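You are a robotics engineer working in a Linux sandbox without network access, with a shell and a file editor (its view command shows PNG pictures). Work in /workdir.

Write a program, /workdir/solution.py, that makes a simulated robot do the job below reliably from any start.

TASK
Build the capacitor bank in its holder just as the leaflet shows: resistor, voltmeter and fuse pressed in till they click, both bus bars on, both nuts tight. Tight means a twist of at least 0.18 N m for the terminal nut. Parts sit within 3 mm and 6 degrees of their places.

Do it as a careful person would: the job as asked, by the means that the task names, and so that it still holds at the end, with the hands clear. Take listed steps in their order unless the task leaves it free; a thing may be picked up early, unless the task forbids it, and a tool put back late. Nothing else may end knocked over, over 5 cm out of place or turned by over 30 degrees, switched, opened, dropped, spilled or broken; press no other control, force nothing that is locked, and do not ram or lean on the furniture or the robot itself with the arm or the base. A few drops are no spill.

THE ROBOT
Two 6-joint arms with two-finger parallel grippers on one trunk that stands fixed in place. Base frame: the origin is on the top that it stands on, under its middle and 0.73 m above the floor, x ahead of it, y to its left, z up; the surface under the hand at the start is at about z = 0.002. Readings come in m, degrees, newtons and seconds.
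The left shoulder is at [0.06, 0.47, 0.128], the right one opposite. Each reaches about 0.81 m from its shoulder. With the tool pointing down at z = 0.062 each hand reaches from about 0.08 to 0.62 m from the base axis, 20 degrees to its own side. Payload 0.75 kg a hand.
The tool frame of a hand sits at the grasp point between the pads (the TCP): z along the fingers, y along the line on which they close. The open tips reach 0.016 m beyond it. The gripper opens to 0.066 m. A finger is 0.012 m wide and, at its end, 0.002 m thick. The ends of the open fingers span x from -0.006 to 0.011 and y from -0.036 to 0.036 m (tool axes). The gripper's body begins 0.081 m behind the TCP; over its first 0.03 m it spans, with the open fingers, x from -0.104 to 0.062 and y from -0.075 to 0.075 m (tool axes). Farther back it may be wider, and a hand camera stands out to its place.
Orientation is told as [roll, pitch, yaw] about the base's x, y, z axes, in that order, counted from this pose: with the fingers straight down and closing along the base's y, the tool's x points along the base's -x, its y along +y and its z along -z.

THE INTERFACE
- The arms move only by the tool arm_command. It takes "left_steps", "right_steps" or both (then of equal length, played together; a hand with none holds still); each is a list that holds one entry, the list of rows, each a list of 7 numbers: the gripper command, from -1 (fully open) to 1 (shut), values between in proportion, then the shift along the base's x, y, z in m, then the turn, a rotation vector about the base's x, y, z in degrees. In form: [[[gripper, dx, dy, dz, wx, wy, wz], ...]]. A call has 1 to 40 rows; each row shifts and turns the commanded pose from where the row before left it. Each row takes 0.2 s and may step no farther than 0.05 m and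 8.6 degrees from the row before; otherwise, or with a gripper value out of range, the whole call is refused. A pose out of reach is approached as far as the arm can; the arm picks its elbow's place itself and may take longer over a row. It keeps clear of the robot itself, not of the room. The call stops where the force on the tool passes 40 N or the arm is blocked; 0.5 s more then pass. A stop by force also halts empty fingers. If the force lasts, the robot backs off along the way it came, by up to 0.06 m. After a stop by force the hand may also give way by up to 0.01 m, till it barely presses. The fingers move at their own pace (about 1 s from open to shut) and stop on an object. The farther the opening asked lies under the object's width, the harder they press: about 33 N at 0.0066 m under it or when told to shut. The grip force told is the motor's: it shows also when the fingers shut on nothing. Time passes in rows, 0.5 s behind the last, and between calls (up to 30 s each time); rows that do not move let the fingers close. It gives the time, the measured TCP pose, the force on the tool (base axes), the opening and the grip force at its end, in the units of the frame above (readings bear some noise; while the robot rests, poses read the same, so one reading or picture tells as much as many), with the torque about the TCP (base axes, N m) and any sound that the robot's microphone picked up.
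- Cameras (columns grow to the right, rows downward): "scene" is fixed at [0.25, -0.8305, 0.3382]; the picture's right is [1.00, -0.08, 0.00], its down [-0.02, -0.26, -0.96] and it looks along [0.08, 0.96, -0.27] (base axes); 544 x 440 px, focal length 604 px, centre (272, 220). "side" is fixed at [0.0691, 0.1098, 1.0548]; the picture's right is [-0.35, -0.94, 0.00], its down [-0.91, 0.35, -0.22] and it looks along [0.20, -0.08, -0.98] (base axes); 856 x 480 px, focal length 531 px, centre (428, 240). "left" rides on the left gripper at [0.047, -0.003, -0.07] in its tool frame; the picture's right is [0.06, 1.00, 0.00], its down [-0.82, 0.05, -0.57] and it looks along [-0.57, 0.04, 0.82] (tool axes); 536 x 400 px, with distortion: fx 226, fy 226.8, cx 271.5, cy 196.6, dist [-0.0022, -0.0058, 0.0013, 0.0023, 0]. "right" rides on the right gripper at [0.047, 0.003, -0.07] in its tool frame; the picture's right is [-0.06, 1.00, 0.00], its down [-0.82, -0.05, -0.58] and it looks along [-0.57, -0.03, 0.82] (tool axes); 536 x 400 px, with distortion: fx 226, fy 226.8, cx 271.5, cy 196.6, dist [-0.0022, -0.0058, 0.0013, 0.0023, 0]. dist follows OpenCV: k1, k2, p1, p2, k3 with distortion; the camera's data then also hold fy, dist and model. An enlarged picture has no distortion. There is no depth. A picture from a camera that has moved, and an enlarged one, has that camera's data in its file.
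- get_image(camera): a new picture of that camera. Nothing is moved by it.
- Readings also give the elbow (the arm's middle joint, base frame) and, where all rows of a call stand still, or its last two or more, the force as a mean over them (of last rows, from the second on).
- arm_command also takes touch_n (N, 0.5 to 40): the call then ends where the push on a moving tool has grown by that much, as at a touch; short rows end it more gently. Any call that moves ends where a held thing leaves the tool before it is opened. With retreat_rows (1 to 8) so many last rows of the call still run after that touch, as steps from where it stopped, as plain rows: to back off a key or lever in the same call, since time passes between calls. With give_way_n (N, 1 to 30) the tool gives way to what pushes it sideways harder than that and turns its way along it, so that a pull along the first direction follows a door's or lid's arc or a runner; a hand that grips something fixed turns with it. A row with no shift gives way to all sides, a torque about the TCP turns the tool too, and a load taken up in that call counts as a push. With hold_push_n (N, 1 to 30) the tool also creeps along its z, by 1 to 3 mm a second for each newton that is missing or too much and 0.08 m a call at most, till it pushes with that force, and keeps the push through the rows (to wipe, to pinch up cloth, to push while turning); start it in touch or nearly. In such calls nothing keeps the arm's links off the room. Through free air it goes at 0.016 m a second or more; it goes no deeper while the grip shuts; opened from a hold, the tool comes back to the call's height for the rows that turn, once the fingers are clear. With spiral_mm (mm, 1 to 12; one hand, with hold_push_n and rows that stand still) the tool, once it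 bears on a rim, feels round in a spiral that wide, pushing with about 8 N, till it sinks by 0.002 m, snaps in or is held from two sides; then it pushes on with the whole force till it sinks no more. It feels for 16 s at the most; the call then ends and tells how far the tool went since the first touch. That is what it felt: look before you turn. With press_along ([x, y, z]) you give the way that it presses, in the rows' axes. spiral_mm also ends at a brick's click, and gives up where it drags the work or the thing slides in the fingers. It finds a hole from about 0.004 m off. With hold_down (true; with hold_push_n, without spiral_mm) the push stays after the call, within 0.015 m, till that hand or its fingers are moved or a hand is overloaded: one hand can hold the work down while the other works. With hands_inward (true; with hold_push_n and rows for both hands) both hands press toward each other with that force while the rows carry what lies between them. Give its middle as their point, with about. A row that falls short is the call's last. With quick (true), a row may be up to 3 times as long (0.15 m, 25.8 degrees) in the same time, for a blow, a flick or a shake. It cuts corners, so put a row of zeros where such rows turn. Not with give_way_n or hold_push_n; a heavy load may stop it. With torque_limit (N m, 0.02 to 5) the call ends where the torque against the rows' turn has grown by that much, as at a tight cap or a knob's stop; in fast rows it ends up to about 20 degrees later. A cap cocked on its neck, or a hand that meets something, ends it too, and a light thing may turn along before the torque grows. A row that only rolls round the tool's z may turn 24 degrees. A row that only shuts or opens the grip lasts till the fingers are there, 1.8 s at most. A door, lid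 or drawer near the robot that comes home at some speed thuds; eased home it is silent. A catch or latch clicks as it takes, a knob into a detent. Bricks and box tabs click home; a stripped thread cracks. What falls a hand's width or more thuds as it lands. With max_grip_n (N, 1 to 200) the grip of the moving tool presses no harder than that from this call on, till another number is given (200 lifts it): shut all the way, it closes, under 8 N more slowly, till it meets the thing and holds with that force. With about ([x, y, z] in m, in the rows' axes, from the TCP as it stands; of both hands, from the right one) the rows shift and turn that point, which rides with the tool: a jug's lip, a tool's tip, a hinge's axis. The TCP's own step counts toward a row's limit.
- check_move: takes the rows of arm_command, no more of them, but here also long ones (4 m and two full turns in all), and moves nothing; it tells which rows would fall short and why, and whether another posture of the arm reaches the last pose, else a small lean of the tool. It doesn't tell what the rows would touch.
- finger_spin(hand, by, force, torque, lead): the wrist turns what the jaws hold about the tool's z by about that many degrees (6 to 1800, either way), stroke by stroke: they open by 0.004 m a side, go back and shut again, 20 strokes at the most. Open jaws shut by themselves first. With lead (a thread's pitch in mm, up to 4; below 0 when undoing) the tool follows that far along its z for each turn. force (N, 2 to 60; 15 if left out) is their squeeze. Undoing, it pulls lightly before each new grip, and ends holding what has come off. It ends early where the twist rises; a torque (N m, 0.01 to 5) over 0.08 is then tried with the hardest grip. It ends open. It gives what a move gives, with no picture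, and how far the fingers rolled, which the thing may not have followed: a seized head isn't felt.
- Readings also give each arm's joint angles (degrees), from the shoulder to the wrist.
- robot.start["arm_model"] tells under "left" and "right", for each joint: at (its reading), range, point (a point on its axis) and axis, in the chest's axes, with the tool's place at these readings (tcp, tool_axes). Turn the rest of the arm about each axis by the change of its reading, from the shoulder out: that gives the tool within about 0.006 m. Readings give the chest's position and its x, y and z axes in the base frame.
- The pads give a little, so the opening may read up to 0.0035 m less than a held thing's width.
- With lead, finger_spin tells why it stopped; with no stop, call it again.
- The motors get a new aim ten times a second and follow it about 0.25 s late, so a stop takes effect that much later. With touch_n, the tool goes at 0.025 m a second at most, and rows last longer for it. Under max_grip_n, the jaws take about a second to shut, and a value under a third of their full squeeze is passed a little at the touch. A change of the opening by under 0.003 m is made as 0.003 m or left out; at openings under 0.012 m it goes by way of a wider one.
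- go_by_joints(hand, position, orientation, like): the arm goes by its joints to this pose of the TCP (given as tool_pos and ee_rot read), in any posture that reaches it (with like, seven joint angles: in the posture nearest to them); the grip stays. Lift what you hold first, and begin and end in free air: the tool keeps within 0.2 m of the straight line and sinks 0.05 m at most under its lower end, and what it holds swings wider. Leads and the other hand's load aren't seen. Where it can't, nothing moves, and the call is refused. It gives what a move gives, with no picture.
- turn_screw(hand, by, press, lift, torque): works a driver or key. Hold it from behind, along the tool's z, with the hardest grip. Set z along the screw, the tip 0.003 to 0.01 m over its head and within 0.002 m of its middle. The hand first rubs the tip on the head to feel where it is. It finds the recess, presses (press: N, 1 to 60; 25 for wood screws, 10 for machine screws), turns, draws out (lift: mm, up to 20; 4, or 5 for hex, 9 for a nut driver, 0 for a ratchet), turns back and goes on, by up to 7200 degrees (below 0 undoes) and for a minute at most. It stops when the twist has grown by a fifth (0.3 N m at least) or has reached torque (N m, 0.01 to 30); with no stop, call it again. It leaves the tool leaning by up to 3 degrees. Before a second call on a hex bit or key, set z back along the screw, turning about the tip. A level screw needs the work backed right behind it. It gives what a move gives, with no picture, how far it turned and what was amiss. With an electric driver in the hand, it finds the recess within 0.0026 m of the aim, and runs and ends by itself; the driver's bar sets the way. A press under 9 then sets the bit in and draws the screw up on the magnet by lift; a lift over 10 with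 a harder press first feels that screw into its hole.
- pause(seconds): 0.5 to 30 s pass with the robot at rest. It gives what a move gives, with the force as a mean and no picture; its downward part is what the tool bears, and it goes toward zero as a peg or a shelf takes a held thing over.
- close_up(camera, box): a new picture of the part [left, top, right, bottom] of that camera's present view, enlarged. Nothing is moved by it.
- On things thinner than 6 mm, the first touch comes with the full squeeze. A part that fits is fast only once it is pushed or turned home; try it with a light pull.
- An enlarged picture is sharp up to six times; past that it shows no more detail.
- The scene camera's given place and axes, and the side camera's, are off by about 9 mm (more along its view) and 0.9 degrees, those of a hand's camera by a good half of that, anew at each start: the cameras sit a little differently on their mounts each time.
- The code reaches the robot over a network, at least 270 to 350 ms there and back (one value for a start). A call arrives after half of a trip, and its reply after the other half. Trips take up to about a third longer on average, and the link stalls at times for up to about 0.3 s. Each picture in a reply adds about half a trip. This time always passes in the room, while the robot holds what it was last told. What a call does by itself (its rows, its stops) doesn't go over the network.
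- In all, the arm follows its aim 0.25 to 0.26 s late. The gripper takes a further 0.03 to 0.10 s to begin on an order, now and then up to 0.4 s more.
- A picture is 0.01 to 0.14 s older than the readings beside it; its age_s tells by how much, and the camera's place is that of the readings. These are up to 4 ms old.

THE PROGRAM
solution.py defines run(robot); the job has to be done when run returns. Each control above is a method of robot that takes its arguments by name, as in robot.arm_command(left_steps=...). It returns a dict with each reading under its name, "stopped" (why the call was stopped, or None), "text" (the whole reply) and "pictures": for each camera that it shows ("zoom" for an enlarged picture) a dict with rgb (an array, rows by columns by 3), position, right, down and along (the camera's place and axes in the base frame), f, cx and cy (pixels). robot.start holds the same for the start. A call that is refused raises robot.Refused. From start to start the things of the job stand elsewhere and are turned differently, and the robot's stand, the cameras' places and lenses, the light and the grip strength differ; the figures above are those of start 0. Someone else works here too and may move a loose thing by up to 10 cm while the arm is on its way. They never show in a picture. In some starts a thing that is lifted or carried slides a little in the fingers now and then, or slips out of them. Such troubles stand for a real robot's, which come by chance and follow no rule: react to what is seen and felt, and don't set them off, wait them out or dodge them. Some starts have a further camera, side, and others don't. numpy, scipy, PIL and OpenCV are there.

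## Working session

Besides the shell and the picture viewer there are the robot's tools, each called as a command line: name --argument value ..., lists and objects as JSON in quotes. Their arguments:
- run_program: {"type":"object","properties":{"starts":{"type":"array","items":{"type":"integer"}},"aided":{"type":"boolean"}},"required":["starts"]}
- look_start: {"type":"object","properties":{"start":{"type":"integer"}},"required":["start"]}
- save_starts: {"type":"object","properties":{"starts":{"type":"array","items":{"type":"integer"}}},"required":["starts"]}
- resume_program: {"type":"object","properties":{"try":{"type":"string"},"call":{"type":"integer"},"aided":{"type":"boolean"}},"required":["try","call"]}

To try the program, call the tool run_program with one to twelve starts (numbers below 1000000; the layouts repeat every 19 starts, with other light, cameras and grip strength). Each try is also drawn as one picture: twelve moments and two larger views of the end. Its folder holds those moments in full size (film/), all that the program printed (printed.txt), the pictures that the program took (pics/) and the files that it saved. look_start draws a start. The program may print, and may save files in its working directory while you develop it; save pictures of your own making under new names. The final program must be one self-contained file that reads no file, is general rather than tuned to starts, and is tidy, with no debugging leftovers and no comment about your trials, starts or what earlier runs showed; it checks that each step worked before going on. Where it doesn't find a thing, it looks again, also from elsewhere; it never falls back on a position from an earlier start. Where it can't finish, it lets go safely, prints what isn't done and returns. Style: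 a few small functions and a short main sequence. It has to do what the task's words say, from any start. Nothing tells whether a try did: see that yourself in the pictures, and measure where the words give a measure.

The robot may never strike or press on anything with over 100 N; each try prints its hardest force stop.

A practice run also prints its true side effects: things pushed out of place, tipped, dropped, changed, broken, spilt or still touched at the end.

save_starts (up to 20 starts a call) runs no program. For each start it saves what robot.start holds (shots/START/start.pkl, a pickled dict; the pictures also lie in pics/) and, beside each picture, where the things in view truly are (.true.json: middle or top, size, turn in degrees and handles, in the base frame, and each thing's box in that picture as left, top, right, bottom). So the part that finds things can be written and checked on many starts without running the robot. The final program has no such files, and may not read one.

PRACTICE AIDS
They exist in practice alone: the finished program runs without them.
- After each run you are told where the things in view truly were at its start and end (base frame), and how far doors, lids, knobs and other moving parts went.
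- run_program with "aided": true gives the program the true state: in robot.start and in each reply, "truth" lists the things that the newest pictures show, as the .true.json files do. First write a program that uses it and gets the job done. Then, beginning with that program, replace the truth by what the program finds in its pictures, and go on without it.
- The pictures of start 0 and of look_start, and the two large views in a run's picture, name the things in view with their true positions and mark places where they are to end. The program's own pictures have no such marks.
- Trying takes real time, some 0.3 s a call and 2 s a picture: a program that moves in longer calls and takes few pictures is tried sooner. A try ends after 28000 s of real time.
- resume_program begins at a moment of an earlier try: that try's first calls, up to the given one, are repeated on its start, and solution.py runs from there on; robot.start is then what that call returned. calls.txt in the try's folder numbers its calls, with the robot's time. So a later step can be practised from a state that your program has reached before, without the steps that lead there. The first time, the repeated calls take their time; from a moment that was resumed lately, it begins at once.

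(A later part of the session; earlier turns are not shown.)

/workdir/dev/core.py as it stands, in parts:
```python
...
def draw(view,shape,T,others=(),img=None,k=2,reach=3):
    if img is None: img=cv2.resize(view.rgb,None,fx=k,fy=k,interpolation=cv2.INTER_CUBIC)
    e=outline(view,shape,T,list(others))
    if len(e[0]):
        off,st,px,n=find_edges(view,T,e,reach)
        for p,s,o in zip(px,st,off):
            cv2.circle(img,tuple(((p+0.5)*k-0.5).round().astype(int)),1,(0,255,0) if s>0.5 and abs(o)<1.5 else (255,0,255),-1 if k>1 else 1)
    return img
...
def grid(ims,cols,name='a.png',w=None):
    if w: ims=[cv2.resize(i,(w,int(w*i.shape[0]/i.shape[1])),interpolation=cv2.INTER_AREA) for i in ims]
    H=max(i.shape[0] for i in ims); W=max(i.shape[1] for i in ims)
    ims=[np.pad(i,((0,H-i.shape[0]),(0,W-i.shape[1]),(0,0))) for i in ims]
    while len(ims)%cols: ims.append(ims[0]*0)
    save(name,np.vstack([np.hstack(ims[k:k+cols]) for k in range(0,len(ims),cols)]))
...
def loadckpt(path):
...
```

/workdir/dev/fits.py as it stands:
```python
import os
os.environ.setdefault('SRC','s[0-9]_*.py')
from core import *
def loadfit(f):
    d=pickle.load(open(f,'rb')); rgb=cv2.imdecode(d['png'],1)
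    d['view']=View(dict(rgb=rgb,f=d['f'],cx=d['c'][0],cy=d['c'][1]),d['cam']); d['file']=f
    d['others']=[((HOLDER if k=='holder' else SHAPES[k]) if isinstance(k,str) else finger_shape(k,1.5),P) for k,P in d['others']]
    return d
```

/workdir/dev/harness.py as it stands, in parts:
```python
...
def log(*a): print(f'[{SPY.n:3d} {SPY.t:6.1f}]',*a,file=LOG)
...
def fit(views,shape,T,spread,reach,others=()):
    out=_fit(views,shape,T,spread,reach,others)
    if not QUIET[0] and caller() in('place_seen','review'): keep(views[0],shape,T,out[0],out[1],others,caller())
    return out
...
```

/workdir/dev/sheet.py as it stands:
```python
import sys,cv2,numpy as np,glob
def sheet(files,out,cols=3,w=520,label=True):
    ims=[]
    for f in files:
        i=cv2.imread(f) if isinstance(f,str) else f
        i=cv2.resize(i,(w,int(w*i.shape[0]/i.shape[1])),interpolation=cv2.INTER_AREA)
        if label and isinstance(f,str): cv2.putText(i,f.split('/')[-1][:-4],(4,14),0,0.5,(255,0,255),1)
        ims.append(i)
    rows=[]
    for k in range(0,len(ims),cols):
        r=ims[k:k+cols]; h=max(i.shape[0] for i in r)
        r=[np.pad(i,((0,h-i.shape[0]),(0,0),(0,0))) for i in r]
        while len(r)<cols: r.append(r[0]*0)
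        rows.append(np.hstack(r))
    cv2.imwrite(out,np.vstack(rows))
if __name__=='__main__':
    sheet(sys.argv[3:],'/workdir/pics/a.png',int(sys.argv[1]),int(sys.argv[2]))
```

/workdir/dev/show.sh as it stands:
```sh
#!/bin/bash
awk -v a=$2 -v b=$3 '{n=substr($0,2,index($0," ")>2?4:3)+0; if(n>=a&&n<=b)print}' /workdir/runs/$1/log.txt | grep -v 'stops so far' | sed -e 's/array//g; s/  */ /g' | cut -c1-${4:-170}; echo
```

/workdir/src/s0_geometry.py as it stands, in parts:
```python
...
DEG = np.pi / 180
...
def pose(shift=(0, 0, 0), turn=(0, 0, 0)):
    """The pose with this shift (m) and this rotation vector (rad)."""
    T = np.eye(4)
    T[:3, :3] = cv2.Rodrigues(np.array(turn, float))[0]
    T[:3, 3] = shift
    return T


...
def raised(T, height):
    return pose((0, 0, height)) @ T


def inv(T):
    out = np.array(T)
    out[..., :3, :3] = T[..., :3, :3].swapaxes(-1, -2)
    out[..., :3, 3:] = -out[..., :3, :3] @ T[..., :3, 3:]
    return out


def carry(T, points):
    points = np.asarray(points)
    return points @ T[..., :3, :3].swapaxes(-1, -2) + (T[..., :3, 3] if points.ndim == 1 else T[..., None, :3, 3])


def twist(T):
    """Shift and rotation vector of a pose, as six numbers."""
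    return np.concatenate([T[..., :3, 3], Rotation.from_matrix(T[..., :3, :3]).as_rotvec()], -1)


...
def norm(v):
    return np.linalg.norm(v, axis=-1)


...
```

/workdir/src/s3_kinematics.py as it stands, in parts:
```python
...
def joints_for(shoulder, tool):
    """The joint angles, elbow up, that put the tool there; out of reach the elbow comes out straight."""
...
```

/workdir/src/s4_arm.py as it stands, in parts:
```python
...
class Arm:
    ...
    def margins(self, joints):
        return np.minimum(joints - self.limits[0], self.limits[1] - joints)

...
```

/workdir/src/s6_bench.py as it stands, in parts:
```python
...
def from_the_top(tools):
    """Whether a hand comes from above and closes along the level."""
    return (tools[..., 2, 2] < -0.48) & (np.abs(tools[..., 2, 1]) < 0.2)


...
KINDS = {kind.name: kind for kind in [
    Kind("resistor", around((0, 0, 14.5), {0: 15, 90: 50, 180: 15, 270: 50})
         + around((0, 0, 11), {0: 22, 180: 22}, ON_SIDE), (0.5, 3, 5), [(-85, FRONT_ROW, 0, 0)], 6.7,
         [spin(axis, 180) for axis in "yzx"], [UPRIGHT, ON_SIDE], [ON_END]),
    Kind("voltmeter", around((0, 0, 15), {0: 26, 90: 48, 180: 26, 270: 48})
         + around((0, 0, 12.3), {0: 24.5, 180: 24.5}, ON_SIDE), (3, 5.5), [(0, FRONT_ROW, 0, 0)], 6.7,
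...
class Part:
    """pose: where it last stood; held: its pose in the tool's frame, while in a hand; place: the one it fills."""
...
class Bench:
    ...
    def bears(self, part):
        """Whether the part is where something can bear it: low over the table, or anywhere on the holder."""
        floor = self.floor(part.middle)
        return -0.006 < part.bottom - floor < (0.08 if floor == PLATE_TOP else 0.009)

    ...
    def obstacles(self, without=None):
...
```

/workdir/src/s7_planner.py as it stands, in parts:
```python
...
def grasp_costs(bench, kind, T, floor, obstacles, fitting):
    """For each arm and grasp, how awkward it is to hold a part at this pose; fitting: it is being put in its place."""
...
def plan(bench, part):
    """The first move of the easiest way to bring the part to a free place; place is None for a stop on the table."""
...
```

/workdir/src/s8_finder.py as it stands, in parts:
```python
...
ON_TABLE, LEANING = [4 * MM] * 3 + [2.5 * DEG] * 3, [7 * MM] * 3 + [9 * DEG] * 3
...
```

```bash
cd /workdir && dev/show.sh 040_start344 100 126 200 | grep -v "likest\|fit examine" | tail -28; dev/show.sh 040_start347 735 765 200 | grep -v "likest\|fit examine" | tail -40
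```

```text
[106 252.1] held [-0.7 -0. -0.1 0.1 -0.3 -0.2] 0.0207
[108 256.9] fit check_hold resistor share 0.99 moved [-0.2 -0.3 -0. -0. 0.2 -0.3] at [141.9 103.9 115.1]
[108 256.9] held [-0.7 -0. 0.2 -0.1 -0.6 -0.2] 0.0207
[109 260.3] TRUTH can capacitor [165. 152. 35.] -115.0 0
[109 260.3] TRUTH bleed resistor [147. 100. 26.] 57.0 91
[111 263.1] TRUTH bleed resistor [148. 99. 23.] 58.0 91
[111 263.1] trim miss [-0.9 -1.1 1.2] max 1.6 rot [ 1.3 0.2 -0.1] z 13.0 lag [ 2.3 -2.6 6.4] F [ 1. -3. 2.8] short 0.7
[112 264.6] TRUTH bleed resistor [149. 100. 20.] 59.0 90
[112 264.6] trim miss [ 0.3 -0.4 0.8] max 0.6 rot [ 0.8 -0.3 -0.1] z 9.9 lag [ 1.9 -2.5 6.2] F [ 1.6 -4.4 6.5] short 0.2
[113 266.1] trim miss [ 0.4 -1. 3.8] max 1.1 rot [ 0. -0.5 0. ] z 9.9 lag [ 1.5 -1.6 3.1] F [ 1.2 -1.8 12.4] short 3.1
[114 267.6] trim miss [ 0.9 -2.1 3.6] max 2.5 rot [-1.1 -1. -0. ] z 9.3 lag [0.6 0.3 0.2] F [ 1.2 -1.2 16.3] short 2.9
[115 269.0] TRUTH bleed resistor [150. 98. 18.] 60.0 89
[115 269.0] trim miss [ 1.6 -1.9 2.2] max 2.9 rot [-1.6 -1.1 0.2] z 7.2 lag [-0.9 2. -1.2] F [ 0.9 -2.5 15.9] short 1.5
[116 270.3] trim miss [ 2. -1.1 0.8] max 2.9 rot [-1.9 -0.9 0.7] z 4.9 lag [-2.7 2.9 -1.3] F [ 3.6 -4.7 13.4] short 0.1
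[117 271.8] TRUTH bleed resistor [150. 100. 15.] 61.0 89
[117 271.8] trim miss [ 2.1 -0.3 1.9] max 2.6 rot [-2.2 -0.6 0.7] z 3.2 lag [-4.5 3.2 -2.4] F [ 3.1 -4.8 13.6] short 1.1
[118 273.3] TRUTH bleed resistor [151. 101. 12.] 60.0 89
[118 273.3] trim miss [ 2. 0.8 -0.1] max 2.5 rot [-2.9 -0.4 0.3] z -0.8 lag [-6.1 2.5 -1.5] F [ 5.8 -5.5 11.9] short -1.0
[119 274.8] trim miss [1. 0.6 1.7] max 1.6 rot [-3.7 -0.2 0.2] z -2.9 lag [-6.8 2.2 -2.2] F [ 4.3 -4.2 12.5] short 0.7
[120 276.4] TRUTH bleed resistor [149. 102. 8.] 59.0 89
[120 276.4] trim miss [0.3 0.7 1.3] max 1.4 rot [-4.3 -0.3 -0.1] z -5.3 lag [-6.9 1.8 -2.5] F [ 3.6 1.1 17.7] short 0.3
[121 277.8] trim miss [0.3 0.7 3.6] max 1.5 rot [-5.2 -0.7 -0.3] z -5.7 lag [-7.2 1.5 -4.8] F [ 3.5 3.6 25.3] short 2.4
[122 279.3] trim miss [0.4 0.8 3.7] max 1.8 rot [-6.2 -0.7 0.1] z -6.0 lag [-7.4 1.2 -7.2] F [ 2.6 8.4 34.3] short 2.3
[123 280.8] * arm_command stopped in row 3 (left hand): the force on the tool passed its limit at 48 N (the readings are from after the stop); the commanded pose is now the measured one stopped in row
[123 280.8] trim miss [0.4 0.7 3.7] max 1.8 rot [-6.6 -0.7 0.5] z -5.9 lag [ 1.4 -4.2 7.3] F [ 1.1 -1.8 2.5] short 2.2
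[124 281.9] pushed False [ 1.8 -3.8]
[125 283.4] opening 32 -> 31.6 force 0.1 tool moved [ 0.8 2.6 -0.6 -0.4 -0.2 -0.2]

[735 1425.6] roll (155, 10) [ 376.8 -124.4 97.2] j6 154.5 M 0.04 0.026 [(0.089, -123.0)]
[737 1428.0] opening 38 -> 37.0 force 0.1 tool moved [ 0.9 0.1 2.6 -0.3 0.4 0.1]
[738 1432.2] roll (-155, 22) [ 376.2 -125.3 96.1] j6 -155.0 M -0.01 0.037 [(0.089, -123.0)]
[739 1433.4] trim miss [-0.6 -1.2 -2.1] max 1.3 rot [-1.4 -3.6 0. ] z 80.0 lag [ 2.9 4.1 14.4] F [-2.9 -5. -1.7] short -1.7
[740 1434.7] trim miss [-0.2 -0.5 -1.3] max 0.5 rot [-1.3 -3.7 0. ] z 80.7 lag [ 2.8 4.3 15.5] F [-5.6 -8.2 -2.2] short -1.0
[741 1435.9] trim miss [0.4 0.4 0.6] max 0.6 rot [-1.2 -3.7 0.1] z 82.7 lag [ 2.3 3.8 14.7] F [-7.3 -8.7 -2.2] short 0.8
[742 1437.4] opening 0 -> 26.3 force 32.7 tool moved [-0.2 0.2 -0.2 -0.1 -0.1 -0. ]
[743 1447.6] roll (155, 10) [ 377.1 -123.2 99.2] j6 154.7 M 0.02 0.0266 [(0.088, -71.0)]
[745 1450.0] opening 38 -> 37.5 force 0.1 tool moved [ 1.6 0.4 2.1 -0.4 0.5 -0. ]
[746 1454.0] roll (-155, 22) [ 378.2 -122.7 98.3] j6 -155.1 M 0.04 0.0375 [(0.088, -72.0)]
[747 1455.5] opening 0 -> 26.3 force 33.4 tool moved [ 0. 0. 0. 0. 0. -0.1]
[748 1466.5] roll (155, 10) [ 377.1 -122.2 96.9] j6 154.4 M 0.08 0.0263 [(0.087, -23.0)]
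[750 1469.0] opening 38 -> 37.2 force 0.2 tool moved [ 0.8 0.5 1.1 -0.3 0.2 -0.1]
[751 1471.6] * arm_command stopped in row 9 (right hand): the force on the tool passed its limit at 63 N (the readings are from after the stop); the commanded pose is now the measured one stopped in r
[751 1471.6] roll (-155, 22) [ 401.7 -118.9 94.9] j6 11.6 M -0.07 0.0372 [(0.087, -24.0)]
[752 1474.5] trim miss [ 0.9 -1.9 -3.5] max 2.2 rot [ 0.9 -1.1 0.6] z 79.1 lag [ 4.5 5.6 16.3] F [-3.3 -3.9 -4.6] short -4.2
[753 1475.8] trim miss [1.5 0.1 1.4] max 1.5 rot [ 1.1 -1.1 0.2] z 84.0 lag [ 3. 5.1 14.4] F [-6.9 -7. -3.5] short 1.9
[754 1477.2] opening 0 -> 26.3 force 33.3 tool moved [ 0. 1.1 -0.6 -0.2 0.1 -0. ]
[755 1483.6] roll (155, 10) [ 377.2 -124.6 100.8] j6 154.1 M 0.06 0.0263 [(0.087, -140.0)]
[757 1486.1] opening 38 -> 37.2 force 0.0 tool moved [ 0. 0. -0. 0. 0.1 -0.4]
[758 1490.2] roll (-155, 22) [ 377.4 -124.7 98.5] j6 -154.4 M 0.02 0.0372 [(0.087, -140.0)]
[759 1491.6] opening 0 -> 26.3 force 32.8 tool moved [-1.8 -1.1 -0.1 -0. -0.3 -0.2]
[760 1503.5] roll (155, 10) [ 377. -125.4 98.4] j6 154.3 M -0.05 0.026 [(0.086, -90.0)]
[762 1505.9] opening 38 -> 37.0 force 0.1 tool moved [ 0.3 0.3 2.1 -0.1 0.3 0. ]
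[763 1510.0] roll (-155, 22) [ 376.3 -126. 95.5] j6 -154.1 M 0.01 0.037 [(0.086, -89.0)]
[764 1511.2] trim miss [-1.7 -1.8 -3.3] max 2.5 rot [ 2. -0.8 0.2] z 79.1 lag [ 4. 4.1 17.3] F [ 0.7 2.2 -2.4] short -2.8
[765 1512.5] trim miss [-0.2 -0.8 -0.2] max 0.8 rot [ 2.2 -1. 0.2] z 82.1 lag [ 3.9 4.4 17.2] F [-4. -4.4 -4.7] short 0.2
```

```bash
cd /workdir && python3 dev/sheet.py 3 520 runs/040_start342/fits/157_resisxxxxxxxx.jpg runs/040_start342/fits/174_resisxxxxxxxx.jpg runs/040_start342/fits/176_resisxxxxxxxx.jpg runs/040_start346/fits/355_fusexxxxxxx.jpg runs/040_start346/fits/357_fusexxxxxxx.jpg runs/040_start346/fits/244_nutx.jpg; cat src/s3_kinematics.py; cat dev/pl.py; grep "STALE\|review\|MOVE" runs/040_start344/log.txt | head -12 | cut -c1-170; ls runs/040_start342/ckpt runs/040_start346/ckpt
```

```text
# ---------------------------------------------------------------- the arms' joints (degrees)

LINKS = [("z", (0, 0, 0)), ("y", (0, 0, 0)), ("y", (0.06, 0, 0.3)), ("z", (0, 0, 0.3)), ("y", (0, 0, 0)),
         ("z", (0, 0, 0.1997))]
LINK_POSES = [pose(shift) for _, shift in LINKS]
WAIST_RANGES = {"left": (-75, 100), "right": (-100, 75)}
OTHER_RANGES = [(-95, 66), (31, 146), (-110, 110), (8, 122), (-165, 165)]


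def link_frames(shoulder, joints):
    frames = [pose(shoulder)]
    for k, (axis, _) in enumerate(LINKS):
        frames.append(frames[-1] @ LINK_POSES[k] @ spin(axis, joints[..., k]))
    return frames[1:]


def tool_at(shoulder, joints):
    return link_frames(shoulder, joints)[-1]


def joints_for(shoulder, tool):
    """The joint angles, elbow up, that put the tool there; out of reach the elbow comes out straight."""
    wrist = tool[..., :3, 3] - LINKS[5][1][2] * tool[..., :3, 2] - shoulder
    (offset, _, rise), fore = LINKS[2][1], LINKS[3][1][2]
    upper, crook = np.hypot(offset, rise), np.arctan2(offset, rise)
    bend = np.arccos(np.clip((norm(wrist) ** 2 - upper ** 2 - fore ** 2) / (2 * upper * fore), -1, 1))
    lean = np.arctan2(norm(wrist[..., :2]), wrist[..., 2]) - np.arctan2(np.sin(bend), upper / fore + np.cos(bend))
    waist, lift, elbow = heading(wrist), (lean - crook) / DEG, (bend + crook) / DEG
    R = spin("y", -lift - elbow) @ spin("z", -waist) @ tool
    return np.stack([waist, lift, elbow, heading(R[..., 2]), np.arccos(np.clip(R[..., 2, 2], -1, 1)) / DEG,
                     heading(R[..., 2, :] * (-1, 1, 1, 1))], -1)


def lag_range(joints):
    """How far the aim of each joint lies from its reading: the sag, less and plus the friction."""
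    lift, fore = joints[1] * DEG, (joints[1] + joints[2]) * DEG
    hand = tool_at(np.zeros(3), np.r_[0, joints[1:]])[0, 2]
    sag = -np.array([0, 0.83 * np.sin(lift + 0.2) + 0.66 * np.sin(fore) + 0.26 * hand,
                     0.45 * np.sin(fore) + 0.18 * hand, 0, 0, 0])
    friction = np.array([0.1, 0.1 + 0.45 * abs(sag[1]), 0.27, 0.12, 0.16, 0.1])
    return sag - friction, sag + friction
import os,time
os.environ['SRC']='s[0-9]_*.py'
import core
from core import *
exec(open('/workdir/dev/truthpose.py').read())
from l2 import things
HH=pickle.load(open('/workdir/dev/HH.pkl','rb'))
def A(n,y):
    a=Arm.__new__(Arm); a.name=n; a.shoulder=np.array([.06,y,.128]); a.offsets=np.zeros(6); return a
arms=[A('left',.47),A('right',-.47)]
def bench_of(s):
    H=HH[s]; b=Bench(arms,flat(H[0,3],H[1,3],PLATE_TOP,heading(H[:,0])))
    b.parts=[truth_part(t) for t in things(s) if t['name'] in NAMES]
    return b
def lean(T): return round(np.degrees(np.arccos(min(1,-T[2,2])))*(1 if T[2,0]<0 else -1))
if __name__=='__main__':
  for s in map(int,sys.argv[1:]):
    b=bench_of(s); out=[]; t0=time.time(); n=0
    for name,kind in KINDS.items():
        for _ in kind.places:
            ps=[p for p in b.parts if p.kind is kind and p.place is None]
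            if not ps: out.append(name+' MISSING'); continue
            m=min((plan(b,p) for p in ps),key=lambda m:m.cost); n+=len(ps); p=m.part; txt=f'{name[:3]} {m.cost:.1f}:'
            for k in range(5):
                if not np.isfinite(m.cost): break
                c=clearance(carry(p.pose@m.grasp,hand_points(approach_opening(m.width))),b.obstacles(p),p.bottom)
                txt+=f' {m.arm.name[0].upper()}{"w" if kind.is_long and m.width>.02 else ""}{lean(p.pose@m.grasp)}>{lean(m.goal@m.grasp)}'+(f'(c{c*1000:.0f})' if c<.008 else '')+(f'(b{cb*1000:.0f})' if (cb:=min(clearance(carry(X@m.grasp@pose((0,0,-z)),hand_points(m.width+.01)),b.obstacles(p),.002) for X in (p.pose,m.goal) for z in (.045,.03)))<.012 else '')
                p.pose,p.place=m.goal,m.place
                if m.place is not None: break
                m=plan(b,p); n+=1
            out.append(txt)
    print(s,f'{(time.time()-t0)/n:.1f}s',' | '.join(out),flush=True)
[ 81  199.2] STALE can [158.6 134.9  35.4] believed [ 85.6 195.7  35.4]
[ 81  199.2] STALE nut [ 430.  -143.1   14.3] believed [ 458.4 -198.9   14.3]
[ 81  199.2] STALE black bar [232.4 166.   15.2] believed [184.9 187.4  15.2]
[ 84  211.6]   fit review black bar share 0.00 moved [0. 0. 0. 0. 0. 0.] at [185.2 187.4   1.7]
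[ 84  211.6]   fit review red bar share 0.99 moved [-0.2  0.1 -1.   0.1 -0.2  0. ] at [ 174.7 -163.8   -1. ]
[ 84  211.6]   fit review can share 0.93 moved [-0.  -0.5 -0.3 -1.   0.1 -0.2] at [114.    6.3   0.2]
[ 90  225.0] MOVE resistor cost 9.0 left lean 10>10 width 22 from [473.9  81.5   9.8] to [140.5 105.6   8.6] place None
[137  310.4]   fit review red bar share 0.98 moved [ 0.5 -0.2 -1.2 -0.3  0.  -0. ] at [ 174.7 -164.6   -1.2]
[137  310.4]   fit review can share 0.98 moved [-0.2  0.2  0.1 -0.4 -0.1 -0.1] at [114.1   5.6   0.7]
[137  310.4]   fit review can share 0.00 moved [0. 0. 0. 0. 0. 0.] at [ 88.3 194.2   0.1]
[137  310.4]   fit review black bar share 1.00 moved [ 0.2 -0.2  1.5 -1.3  0.2 -0.4] at [232.7 165.6   3. ]
[139  313.8]   fit review red bar share 0.99 moved [-0.7 -0.5 -0.6  0.4  0.  -0.1] at [ 174.  -163.6   -0.7]
runs/040_start342/ckpt:
124.pkl
131.pkl
150.pkl
42.pkl
84.pkl
94.pkl

runs/040_start346/ckpt:
102.pkl
131.pkl
162.pkl
170.pkl
201.pkl
211.pkl
246.pkl
254.pkl
267.pkl
41.pkl
80.pkl
```

View /workdir/pics/a.png

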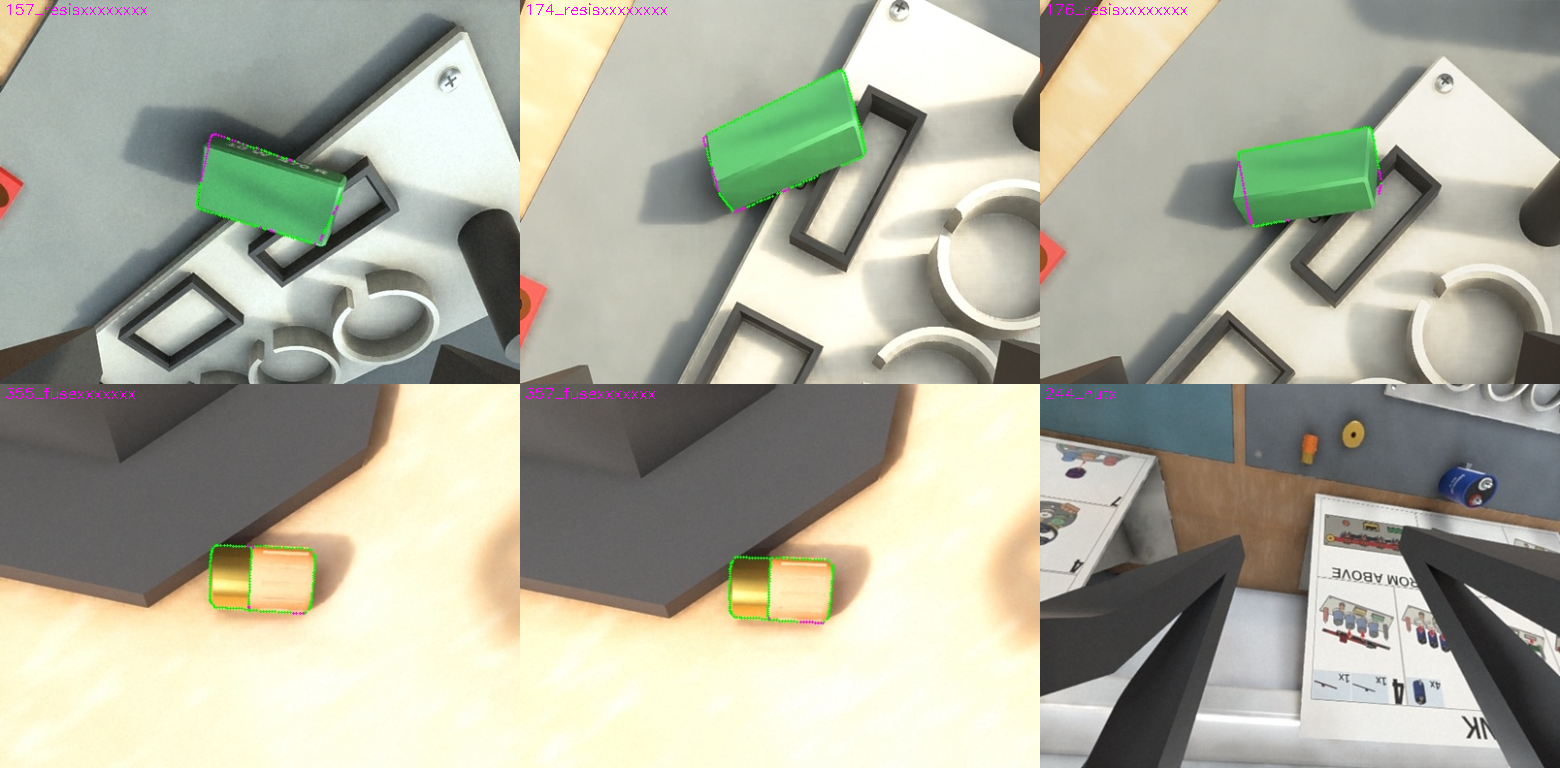

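```bash
cd /workdir/dev && cat > q7.py <<'E'
import os; os.environ['SRC']='s*_*.py'
from core import *
from fits import loadfit
for run,ck,f,name in(('040_start342',150,'174_resisxxxxxxxx','resistor'),('040_start346',267,'355_fusexxxxxxx','fuse')):
    b=loadckpt(f'/workdir/runs/{run}/ckpt/{ck}.pkl'); d=loadfit(f'/workdir/runs/{run}/fits/{f}.pkl'); k=KINDS[name]
    p=Part(k,d['out']); b.parts.append(p); print(p.pose[:3,:3],p.middle,p.bottom,b.bears(p))
    ob=b.obstacles(p); c=grasp_costs(b,k,p.pose,p.bottom,ob,False); print('taking',np.isfinite(c).sum(1),c.min(1))
    tools=p.pose@k.grasps; u=from_the_top(tools); print('usable',u.sum(),np.unique(k.widths[u]), np.unique(np.abs(tools[:,2,1]).round(2)))
    m=plan(b,p); print(m.cost)
    for arm in b.arms:
        j=joints_for(arm.shoulder,raised(tools[u],.025)); mg=arm.margins(j); i=np.argsort(-mg.min(1))[:4]; print(arm.name,j[i],mg[i].min(1),tools[u][i][:,:3,2])
E
OMP_NUM_THREADS=1 python3 q7.py
```

```text
[[ 0.71  0.18 -0.68]
 [ 0.66  0.16  0.73]
 [ 0.24 -0.97 -0.  ]] [0.29 0.04 0.02] 0.004567022802015638 True
taking [57 27] [4.39 4.51]
usable 72 [0.02] [0.   0.24 0.97]
inf
left [[-43.26  33.53  87.63 -49.5   71.41 -64.06]
 [-43.47  33.68  87.73 -49.64  71.1  -63.98]
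 [-43.65  33.81  87.81 -49.75  70.86 -63.92]
 [-43.81  33.01  87.53 -49.52  71.46 115.11]] [32.3  32.08 31.91 31.75] [[-0.53 -0.49 -0.69]
 [-0.53 -0.49 -0.69]
 [-0.53 -0.49 -0.69]
 [-0.53 -0.49 -0.69]]
right [[  66.27   44.01   55.24   -1.68   77.37   23.63]
 [  66.27   43.89   55.07   -1.68   77.66   23.62]
 [  66.28   43.75   54.85   -1.68   78.02   23.62]
 [  66.54   42.46   58.17   -1.71   75.99 -156.05]] [7.73 7.73 7.72 6.86] [[ 0.05  0.04 -1.  ]
 [ 0.05  0.04 -1.  ]
 [ 0.05  0.04 -1.  ]
 [ 0.05  0.04 -1.  ]]
[[ 0.59  0.   -0.8 ]
 [ 0.8  -0.    0.59]
 [-0.   -1.   -0.  ]] [ 0.07 -0.35  0.01] 0.0008606956880304554 True
taking [0 0] [inf inf]
usable 52 [0.02] [0.   0.26 0.5  0.71 0.87 0.97 1.  ]
inf
left [[-80.59  77.64  11.31 -50.84 129.04 116.35]
 [-80.72  77.75  11.31 -50.84 128.87 116.35]
 [-81.54  75.76  11.31 -41.32 124.9  120.46]
 [-81.66  75.89  11.31 -41.31 124.72 120.46]] [-19.76 -19.76 -19.76 -19.76] [[-0.7   0.51 -0.5 ]
 [-0.7   0.51 -0.5 ]
 [-0.62  0.45 -0.64]
 [-0.62  0.45 -0.64]]
right [[ 88.46 -37.32 158.22  -0.1   59.19 -55.01]
 [ 88.46 -36.69 158.7   -0.1   58.08 -55.01]
 [ 85.87 -38.41 158.73  -0.1   59.77 122.4 ]
 [ 85.86 -37.78 159.22  -0.11  58.65 122.4 ]] [-13.09 -13.34 -13.37 -13.85] [[ 0. -0. -1.]
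 [ 0. -0. -1.]
 [ 0. -0. -1.]
 [ 0. -0. -1.]]
```

```bash
cd /workdir/dev && cat > e5.py <<'E'
import os; os.environ['SRC']='s*_*.py'
from core import *
from fits import loadfit
import re
n=0; ims=[]
for d_ in sorted(glob.glob('/workdir/runs/0[34][0-9]_start*')):
    if not os.path.exists(d_+'/log.txt'): continue
    for l in open(d_+'/log.txt'):
        m=re.match(r'\[ *(\d+) +[\d.]+\] +fit (look_at|look_into) (.*?) share ([\d.]+)',l)
        if not m or not .4<float(m[4])<.85: continue
        for f in glob.glob(f"{d_}/fits/{int(m[1]):03d}_{m[3][:5].replace(' ','_')}*.pkl"):
            d=loadfit(f)
            if abs(d['share']-float(m[4]))>.006 or d['who']!=m[2]: continue
            k=KINDS[m[3]]; T=d['out']; n+=1
            for _ in range(2): T,more,_=fit([d['view']],k.shape,T,LEANING,.004,d['others'])
            if more>d['share']+.1:
                print(len(ims),f[14:],m[2],f"{d['share']:.2f} -> {more:.2f}",(carry(T,k.middle)-carry(d['out'],k.middle))*1000,f"turn {norm(twist(inv(d['out'])@T)[3:])/DEG:.1f}")
                im=draw(d['view'],k.shape,T,d['others'],k=1); cv2.putText(im,str(len(ims)),(5,30),0,1,(255,0,255),2); ims.append(im)
            break
print(n); grid(ims[:24],6,w=300)
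E
OMP_NUM_THREADS=1 timeout 500 python3 e5.py; grep -h "force on the tool passed" ../runs/0[234]*/log.txt | wc -l; grep -A1 "force on the tool passed" ../runs/0[234]*/log.txt | grep " roll " | cut -c1-200
```

```text
0 033_start210/fits/588_canx.pkl look_into 0.65 -> 0.96 [-2.53 -4.07 -7.96] turn 5.7
1 033_start213/fits/386_fuse.pkl look_at 0.73 -> 0.84 [-0.06 -0.15 -0.03] turn 3.6
2 033_start213/fits/662_canx.pkl look_into 0.54 -> 0.97 [ 5.15 -1.2  -7.5 ] turn 1.3
3 033_start215/fits/792_nut.pkl look_at 0.76 -> 0.88 [-0.39  0.79  0.64] turn 7.9
4 033_start216/fits/268_fuse.pkl look_at 0.63 -> 0.73 [-1.09  0.44  8.02] turn 7.4
5 033_start216/fits/487_blackx.pkl look_into 0.62 -> 0.73 [ 0.65  2.72 -1.43] turn 2.5
6 033_start216/fits/687_nutx.pkl look_into 0.75 -> 0.88 [-1.09 -0.55 -2.97] turn 4.9
7 033_start217/fits/398_canx.pkl look_into 0.53 -> 0.63 [ 1.24 -2.09 -2.8 ] turn 3.8
8 033_start217/fits/639_nut.pkl look_at 0.67 -> 0.85 [ 0.18 -1.51  3.8 ] turn 3.9
9 033_start217/fits/641_nut.pkl look_at 0.72 -> 0.89 [ 0.03 -0.1   0.09] turn 6.2
10 033_start217/fits/660_nut.pkl look_at 0.61 -> 0.87 [ 0.07 -0.17 -1.32] turn 6.4
11 033_start217/fits/662_nut.pkl look_at 0.73 -> 0.91 [-0.    0.11  0.14] turn 5.6
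12 033_start218/fits/705_canx.pkl look_into 0.62 -> 0.99 [-1.78 -4.48 -7.82] turn 6.5
13 033_start218/fits/777_canx.pkl look_into 0.68 -> 0.96 [ 3.04  2.71 -5.99] turn 3.5
14 033_start218/fits/817_black.pkl look_at 0.58 -> 0.91 [ 0.85 -0.51  3.26] turn 2.0
15 033_start218/fits/819_black.pkl look_at 0.58 -> 0.82 [-1.66  0.03 -1.16] turn 12.8
16 033_start218/fits/952_red_b.pkl look_at 0.61 -> 0.96 [-0.3   0.14  0.29] turn 6.7
17 033_start219/fits/421_canx.pkl look_into 0.52 -> 0.98 [ 4.94  3.72 -8.88] turn 3.2
18 033_start219/fits/520_canx.pkl look_into 0.63 -> 0.98 [ 1.79 -4.07 -6.08] turn 2.0
19 033_start220/fits/385_canx.pkl look_into 0.61 -> 0.95 [ 3.94 -1.59 -6.52] turn 1.9
20 033_start220/fits/489_canx.pkl look_into 0.57 -> 0.99 [-2.21 -5.7  -8.63] turn 3.5
21 033_start220/fits/786_nut.pkl look_into 0.80 -> 0.92 [-0.31 -0.16 -1.06] turn 1.4
22 033_start220/fits/1054_nut.pkl look_into 0.81 -> 0.98 [ 0.06  0.31 -0.26] turn 2.8
23 035_start224/fits/333_fuse.pkl look_at 0.63 -> 0.78 [-1.36 -0.03  8.6 ] turn 7.6
24 035_start224/fits/335_fuse.pkl look_at 0.61 -> 0.73 [-0.69  0.08  5.66] turn 7.9
25 039_start320/fits/390_canx.pkl look_into 0.56 -> 0.93 [ 5.65 -2.05 -9.02] turn 2.5
26 039_start321/fits/319_canx.pkl look_into 0.52 -> 0.94 [ 5.28 -0.44 -7.29] turn 6.6
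27 039_start321/fits/419_canx.pkl look_into 0.52 -> 0.98 [ 3.45 -4.02 -6.93] turn 3.2
28 039_start322/fits/506_canx.pkl look_into 0.59 -> 0.96 [ 2.49 -3.35 -6.47] turn 7.9
29 039_start322/fits/535_canx.pkl look_into 0.59 -> 0.89 [ 0.95 -4.26 -6.18] turn 3.5
30 039_start322/fits/596_canx.pkl look_into 0.62 -> 0.96 [ 3.63  2.84 -7.75] turn 3.8
31 039_start323/fits/487_canx.pkl look_into 0.48 -> 0.72 [ 3.41 -6.03 -7.5 ] turn 6.1
32 039_start323/fits/515_canx.pkl look_into 0.57 -> 0.91 [-2.18 -4.47 -7.38] turn 6.5
33 039_start324/fits/395_canx.pkl look_into 0.54 -> 0.95 [ 3.67 -4.23 -7.9 ] turn 7.7
34 039_start324/fits/430_canx.pkl look_into 0.65 -> 0.95 [-2.17 -4.84 -7.38] turn 5.4
35 039_start326/fits/314_canx.pkl look_into 0.64 -> 0.99 [ 0.11  3.21 -8.93] turn 2.1
36 039_start327/fits/323_canx.pkl look_into 0.77 -> 0.90 [ 0.34 -0.24 -0.71] turn 1.6
37 039_start327/fits/462_canx.pkl look_into 0.59 -> 0.90 [ 4.13 -1.01 -6.4 ] turn 2.5
38 039_start331/fits/221_fuse.pkl look_at 0.73 -> 0.84 [-0.01  0.06 -0.2 ] turn 0.6
39 039_start331/fits/288_canx.pkl look_into 0.58 -> 0.94 [-1.15 -3.88 -5.89] turn 4.6
40 039_start331/fits/319_canx.pkl look_into 0.53 -> 0.94 [ 4.24  3.66 -7.25] turn 7.2
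41 039_start332/fits/381_canx.pkl look_into 0.64 -> 1.00 [-2.36 -2.92 -6.22] turn 9.1
42 040_start322/fits/517_canx.pkl look_into 0.58 -> 0.92 [ 1.87 -3.92 -6.15] turn 4.8
43 040_start322/fits/582_can.pkl look_at 0.71 -> 0.90 [-0.01 -0.14  0.1 ] turn 5.2
44 040_start322/fits/797_red_bxx.pkl look_into 0.60 -> 0.71 [-2.26 -0.15 -0.53] turn 10.3
45 040_start323/fits/478_canx.pkl look_into 0.52 -> 0.66 [ 2.03 -1.15 -5.38] turn 3.4
46 040_start323/fits/508_canx.pkl look_into 0.63 -> 0.91 [-2.78 -6.01 -8.51] turn 5.1
47 040_start323/fits/838_nut.pkl look_at 0.75 -> 0.85 [ 0.33  0.08 -0.47] turn 3.5
48 040_start333/fits/588_canx.pkl look_into 0.56 -> 0.96 [ 2.36 -4.53 -6.4 ] turn 6.3
49 040_start334/fits/484_canx.pkl look_into 0.66 -> 0.82 [-2.17 -3.11 -6.98] turn 4.6
50 040_start334/fits/700_blackx.pkl look_into 0.69 -> 0.80 [ 2.64 -0.71 -4.85] turn 4.4
51 040_start340/fits/451_canx.pkl look_into 0.50 -> 0.92 [ 5.57 -0.94 -7.29] turn 2.7
52 040_start340/fits/528_canx.pkl look_into 0.54 -> 0.87 [ 5.37 -2.02 -7.81] turn 4.5
53 040_start340/fits/559_canx.pkl look_into 0.57 -> 0.98 [ 1.27 -3.77 -7.46] turn 5.3
54 040_start341/fits/454_canx.pkl look_into 0.55 -> 0.92 [ 4.18 -0.5  -6.27] turn 4.4
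55 040_start341/fits/493_canx.pkl look_into 0.63 -> 0.96 [ 2.89 -4.75 -6.97] turn 4.1
56 040_start343/fits/445_fuse.pkl look_at 0.63 -> 0.74 [ 1.18 -0.47 -3.54] turn 3.0
57 040_start343/fits/606_canx.pkl look_into 0.57 -> 0.91 [-3.04 -4.16 -8.02] turn 3.6
58 040_start344/fits/500_canx.pkl look_into 0.55 -> 0.96 [ 3.88 -2.76 -7.14] turn 0.2
59 040_start344/fits/596_black.pkl look_into 0.75 -> 0.86 [ 0.81 -0.06  0.27] turn 4.1
60 040_start344/fits/596_blackx.pkl look_into 0.72 -> 0.86 [ 2.46 -0.87 -4.92] turn 3.5
61 040_start344/fits/596_black.pkl look_into 0.75 -> 0.86 [ 0.81 -0.06  0.27] turn 4.1
62 040_start344/fits/902_nut.pkl look_into 0.83 -> 0.94 [ 0.04  0.68 -0.88] turn 5.1
63 040_start344/fits/902_nut.pkl look_into 0.83 -> 0.94 [ 0.04  0.68 -0.88] turn 5.1
64 040_start345/fits/534_canx.pkl look_into 0.59 -> 0.91 [ 4.32 -3.1  -8.16] turn 2.4
65 040_start345/fits/953_nut.pkl look_into 0.83 -> 0.94 [-0.22  0.98 -1.12] turn 8.1
66 040_start347/fits/567_canx.pkl look_into 0.53 -> 0.91 [ 5.62 -0.21 -6.64] turn 0.8
67 040_start347/fits/962_nut.pkl look_into 0.82 -> 0.93 [-0.14  0.61 -0.59] turn 5.7
68 040_start347/fits/962_nutx.pkl look_into 0.84 -> 0.97 [ 0.04  0.94 -1.97] turn 5.8
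607
37
../runs/040_start347/log.txt-[751 1471.6]     roll (-155, 22) [ 401.7 -118.9   94.9] j6 11.6 M -0.07 0.0372 [(0.087, -24.0)]
```

```bash
cd /workdir; ls; ls bak; wc -l src/*.py; ls runs | tail -5
```

```text
bak
dev
pics
runs
shots
solution.py
src
start0
survey.py
solution_029.py
solution_036.py
src_0120
src_1126
src_1230
src_1245
src_1445
src_1450
src_1510
src_1630
src_1800
src_1830
src_2030
src_2250
src_2330
   79 src/s0_geometry.py
  119 src/s1_shapes.py
  199 src/s2_fit.py
   43 src/s3_kinematics.py
  166 src/s4_arm.py
  122 src/s5_calibration.py
  224 src/s6_bench.py
   79 src/s7_planner.py
  287 src/s8_finder.py
  170 src/s9_handling.py
  215 src/sa_assembly.py
 1703 total
040_start343
040_start344
040_start345
040_start346
040_start347
```

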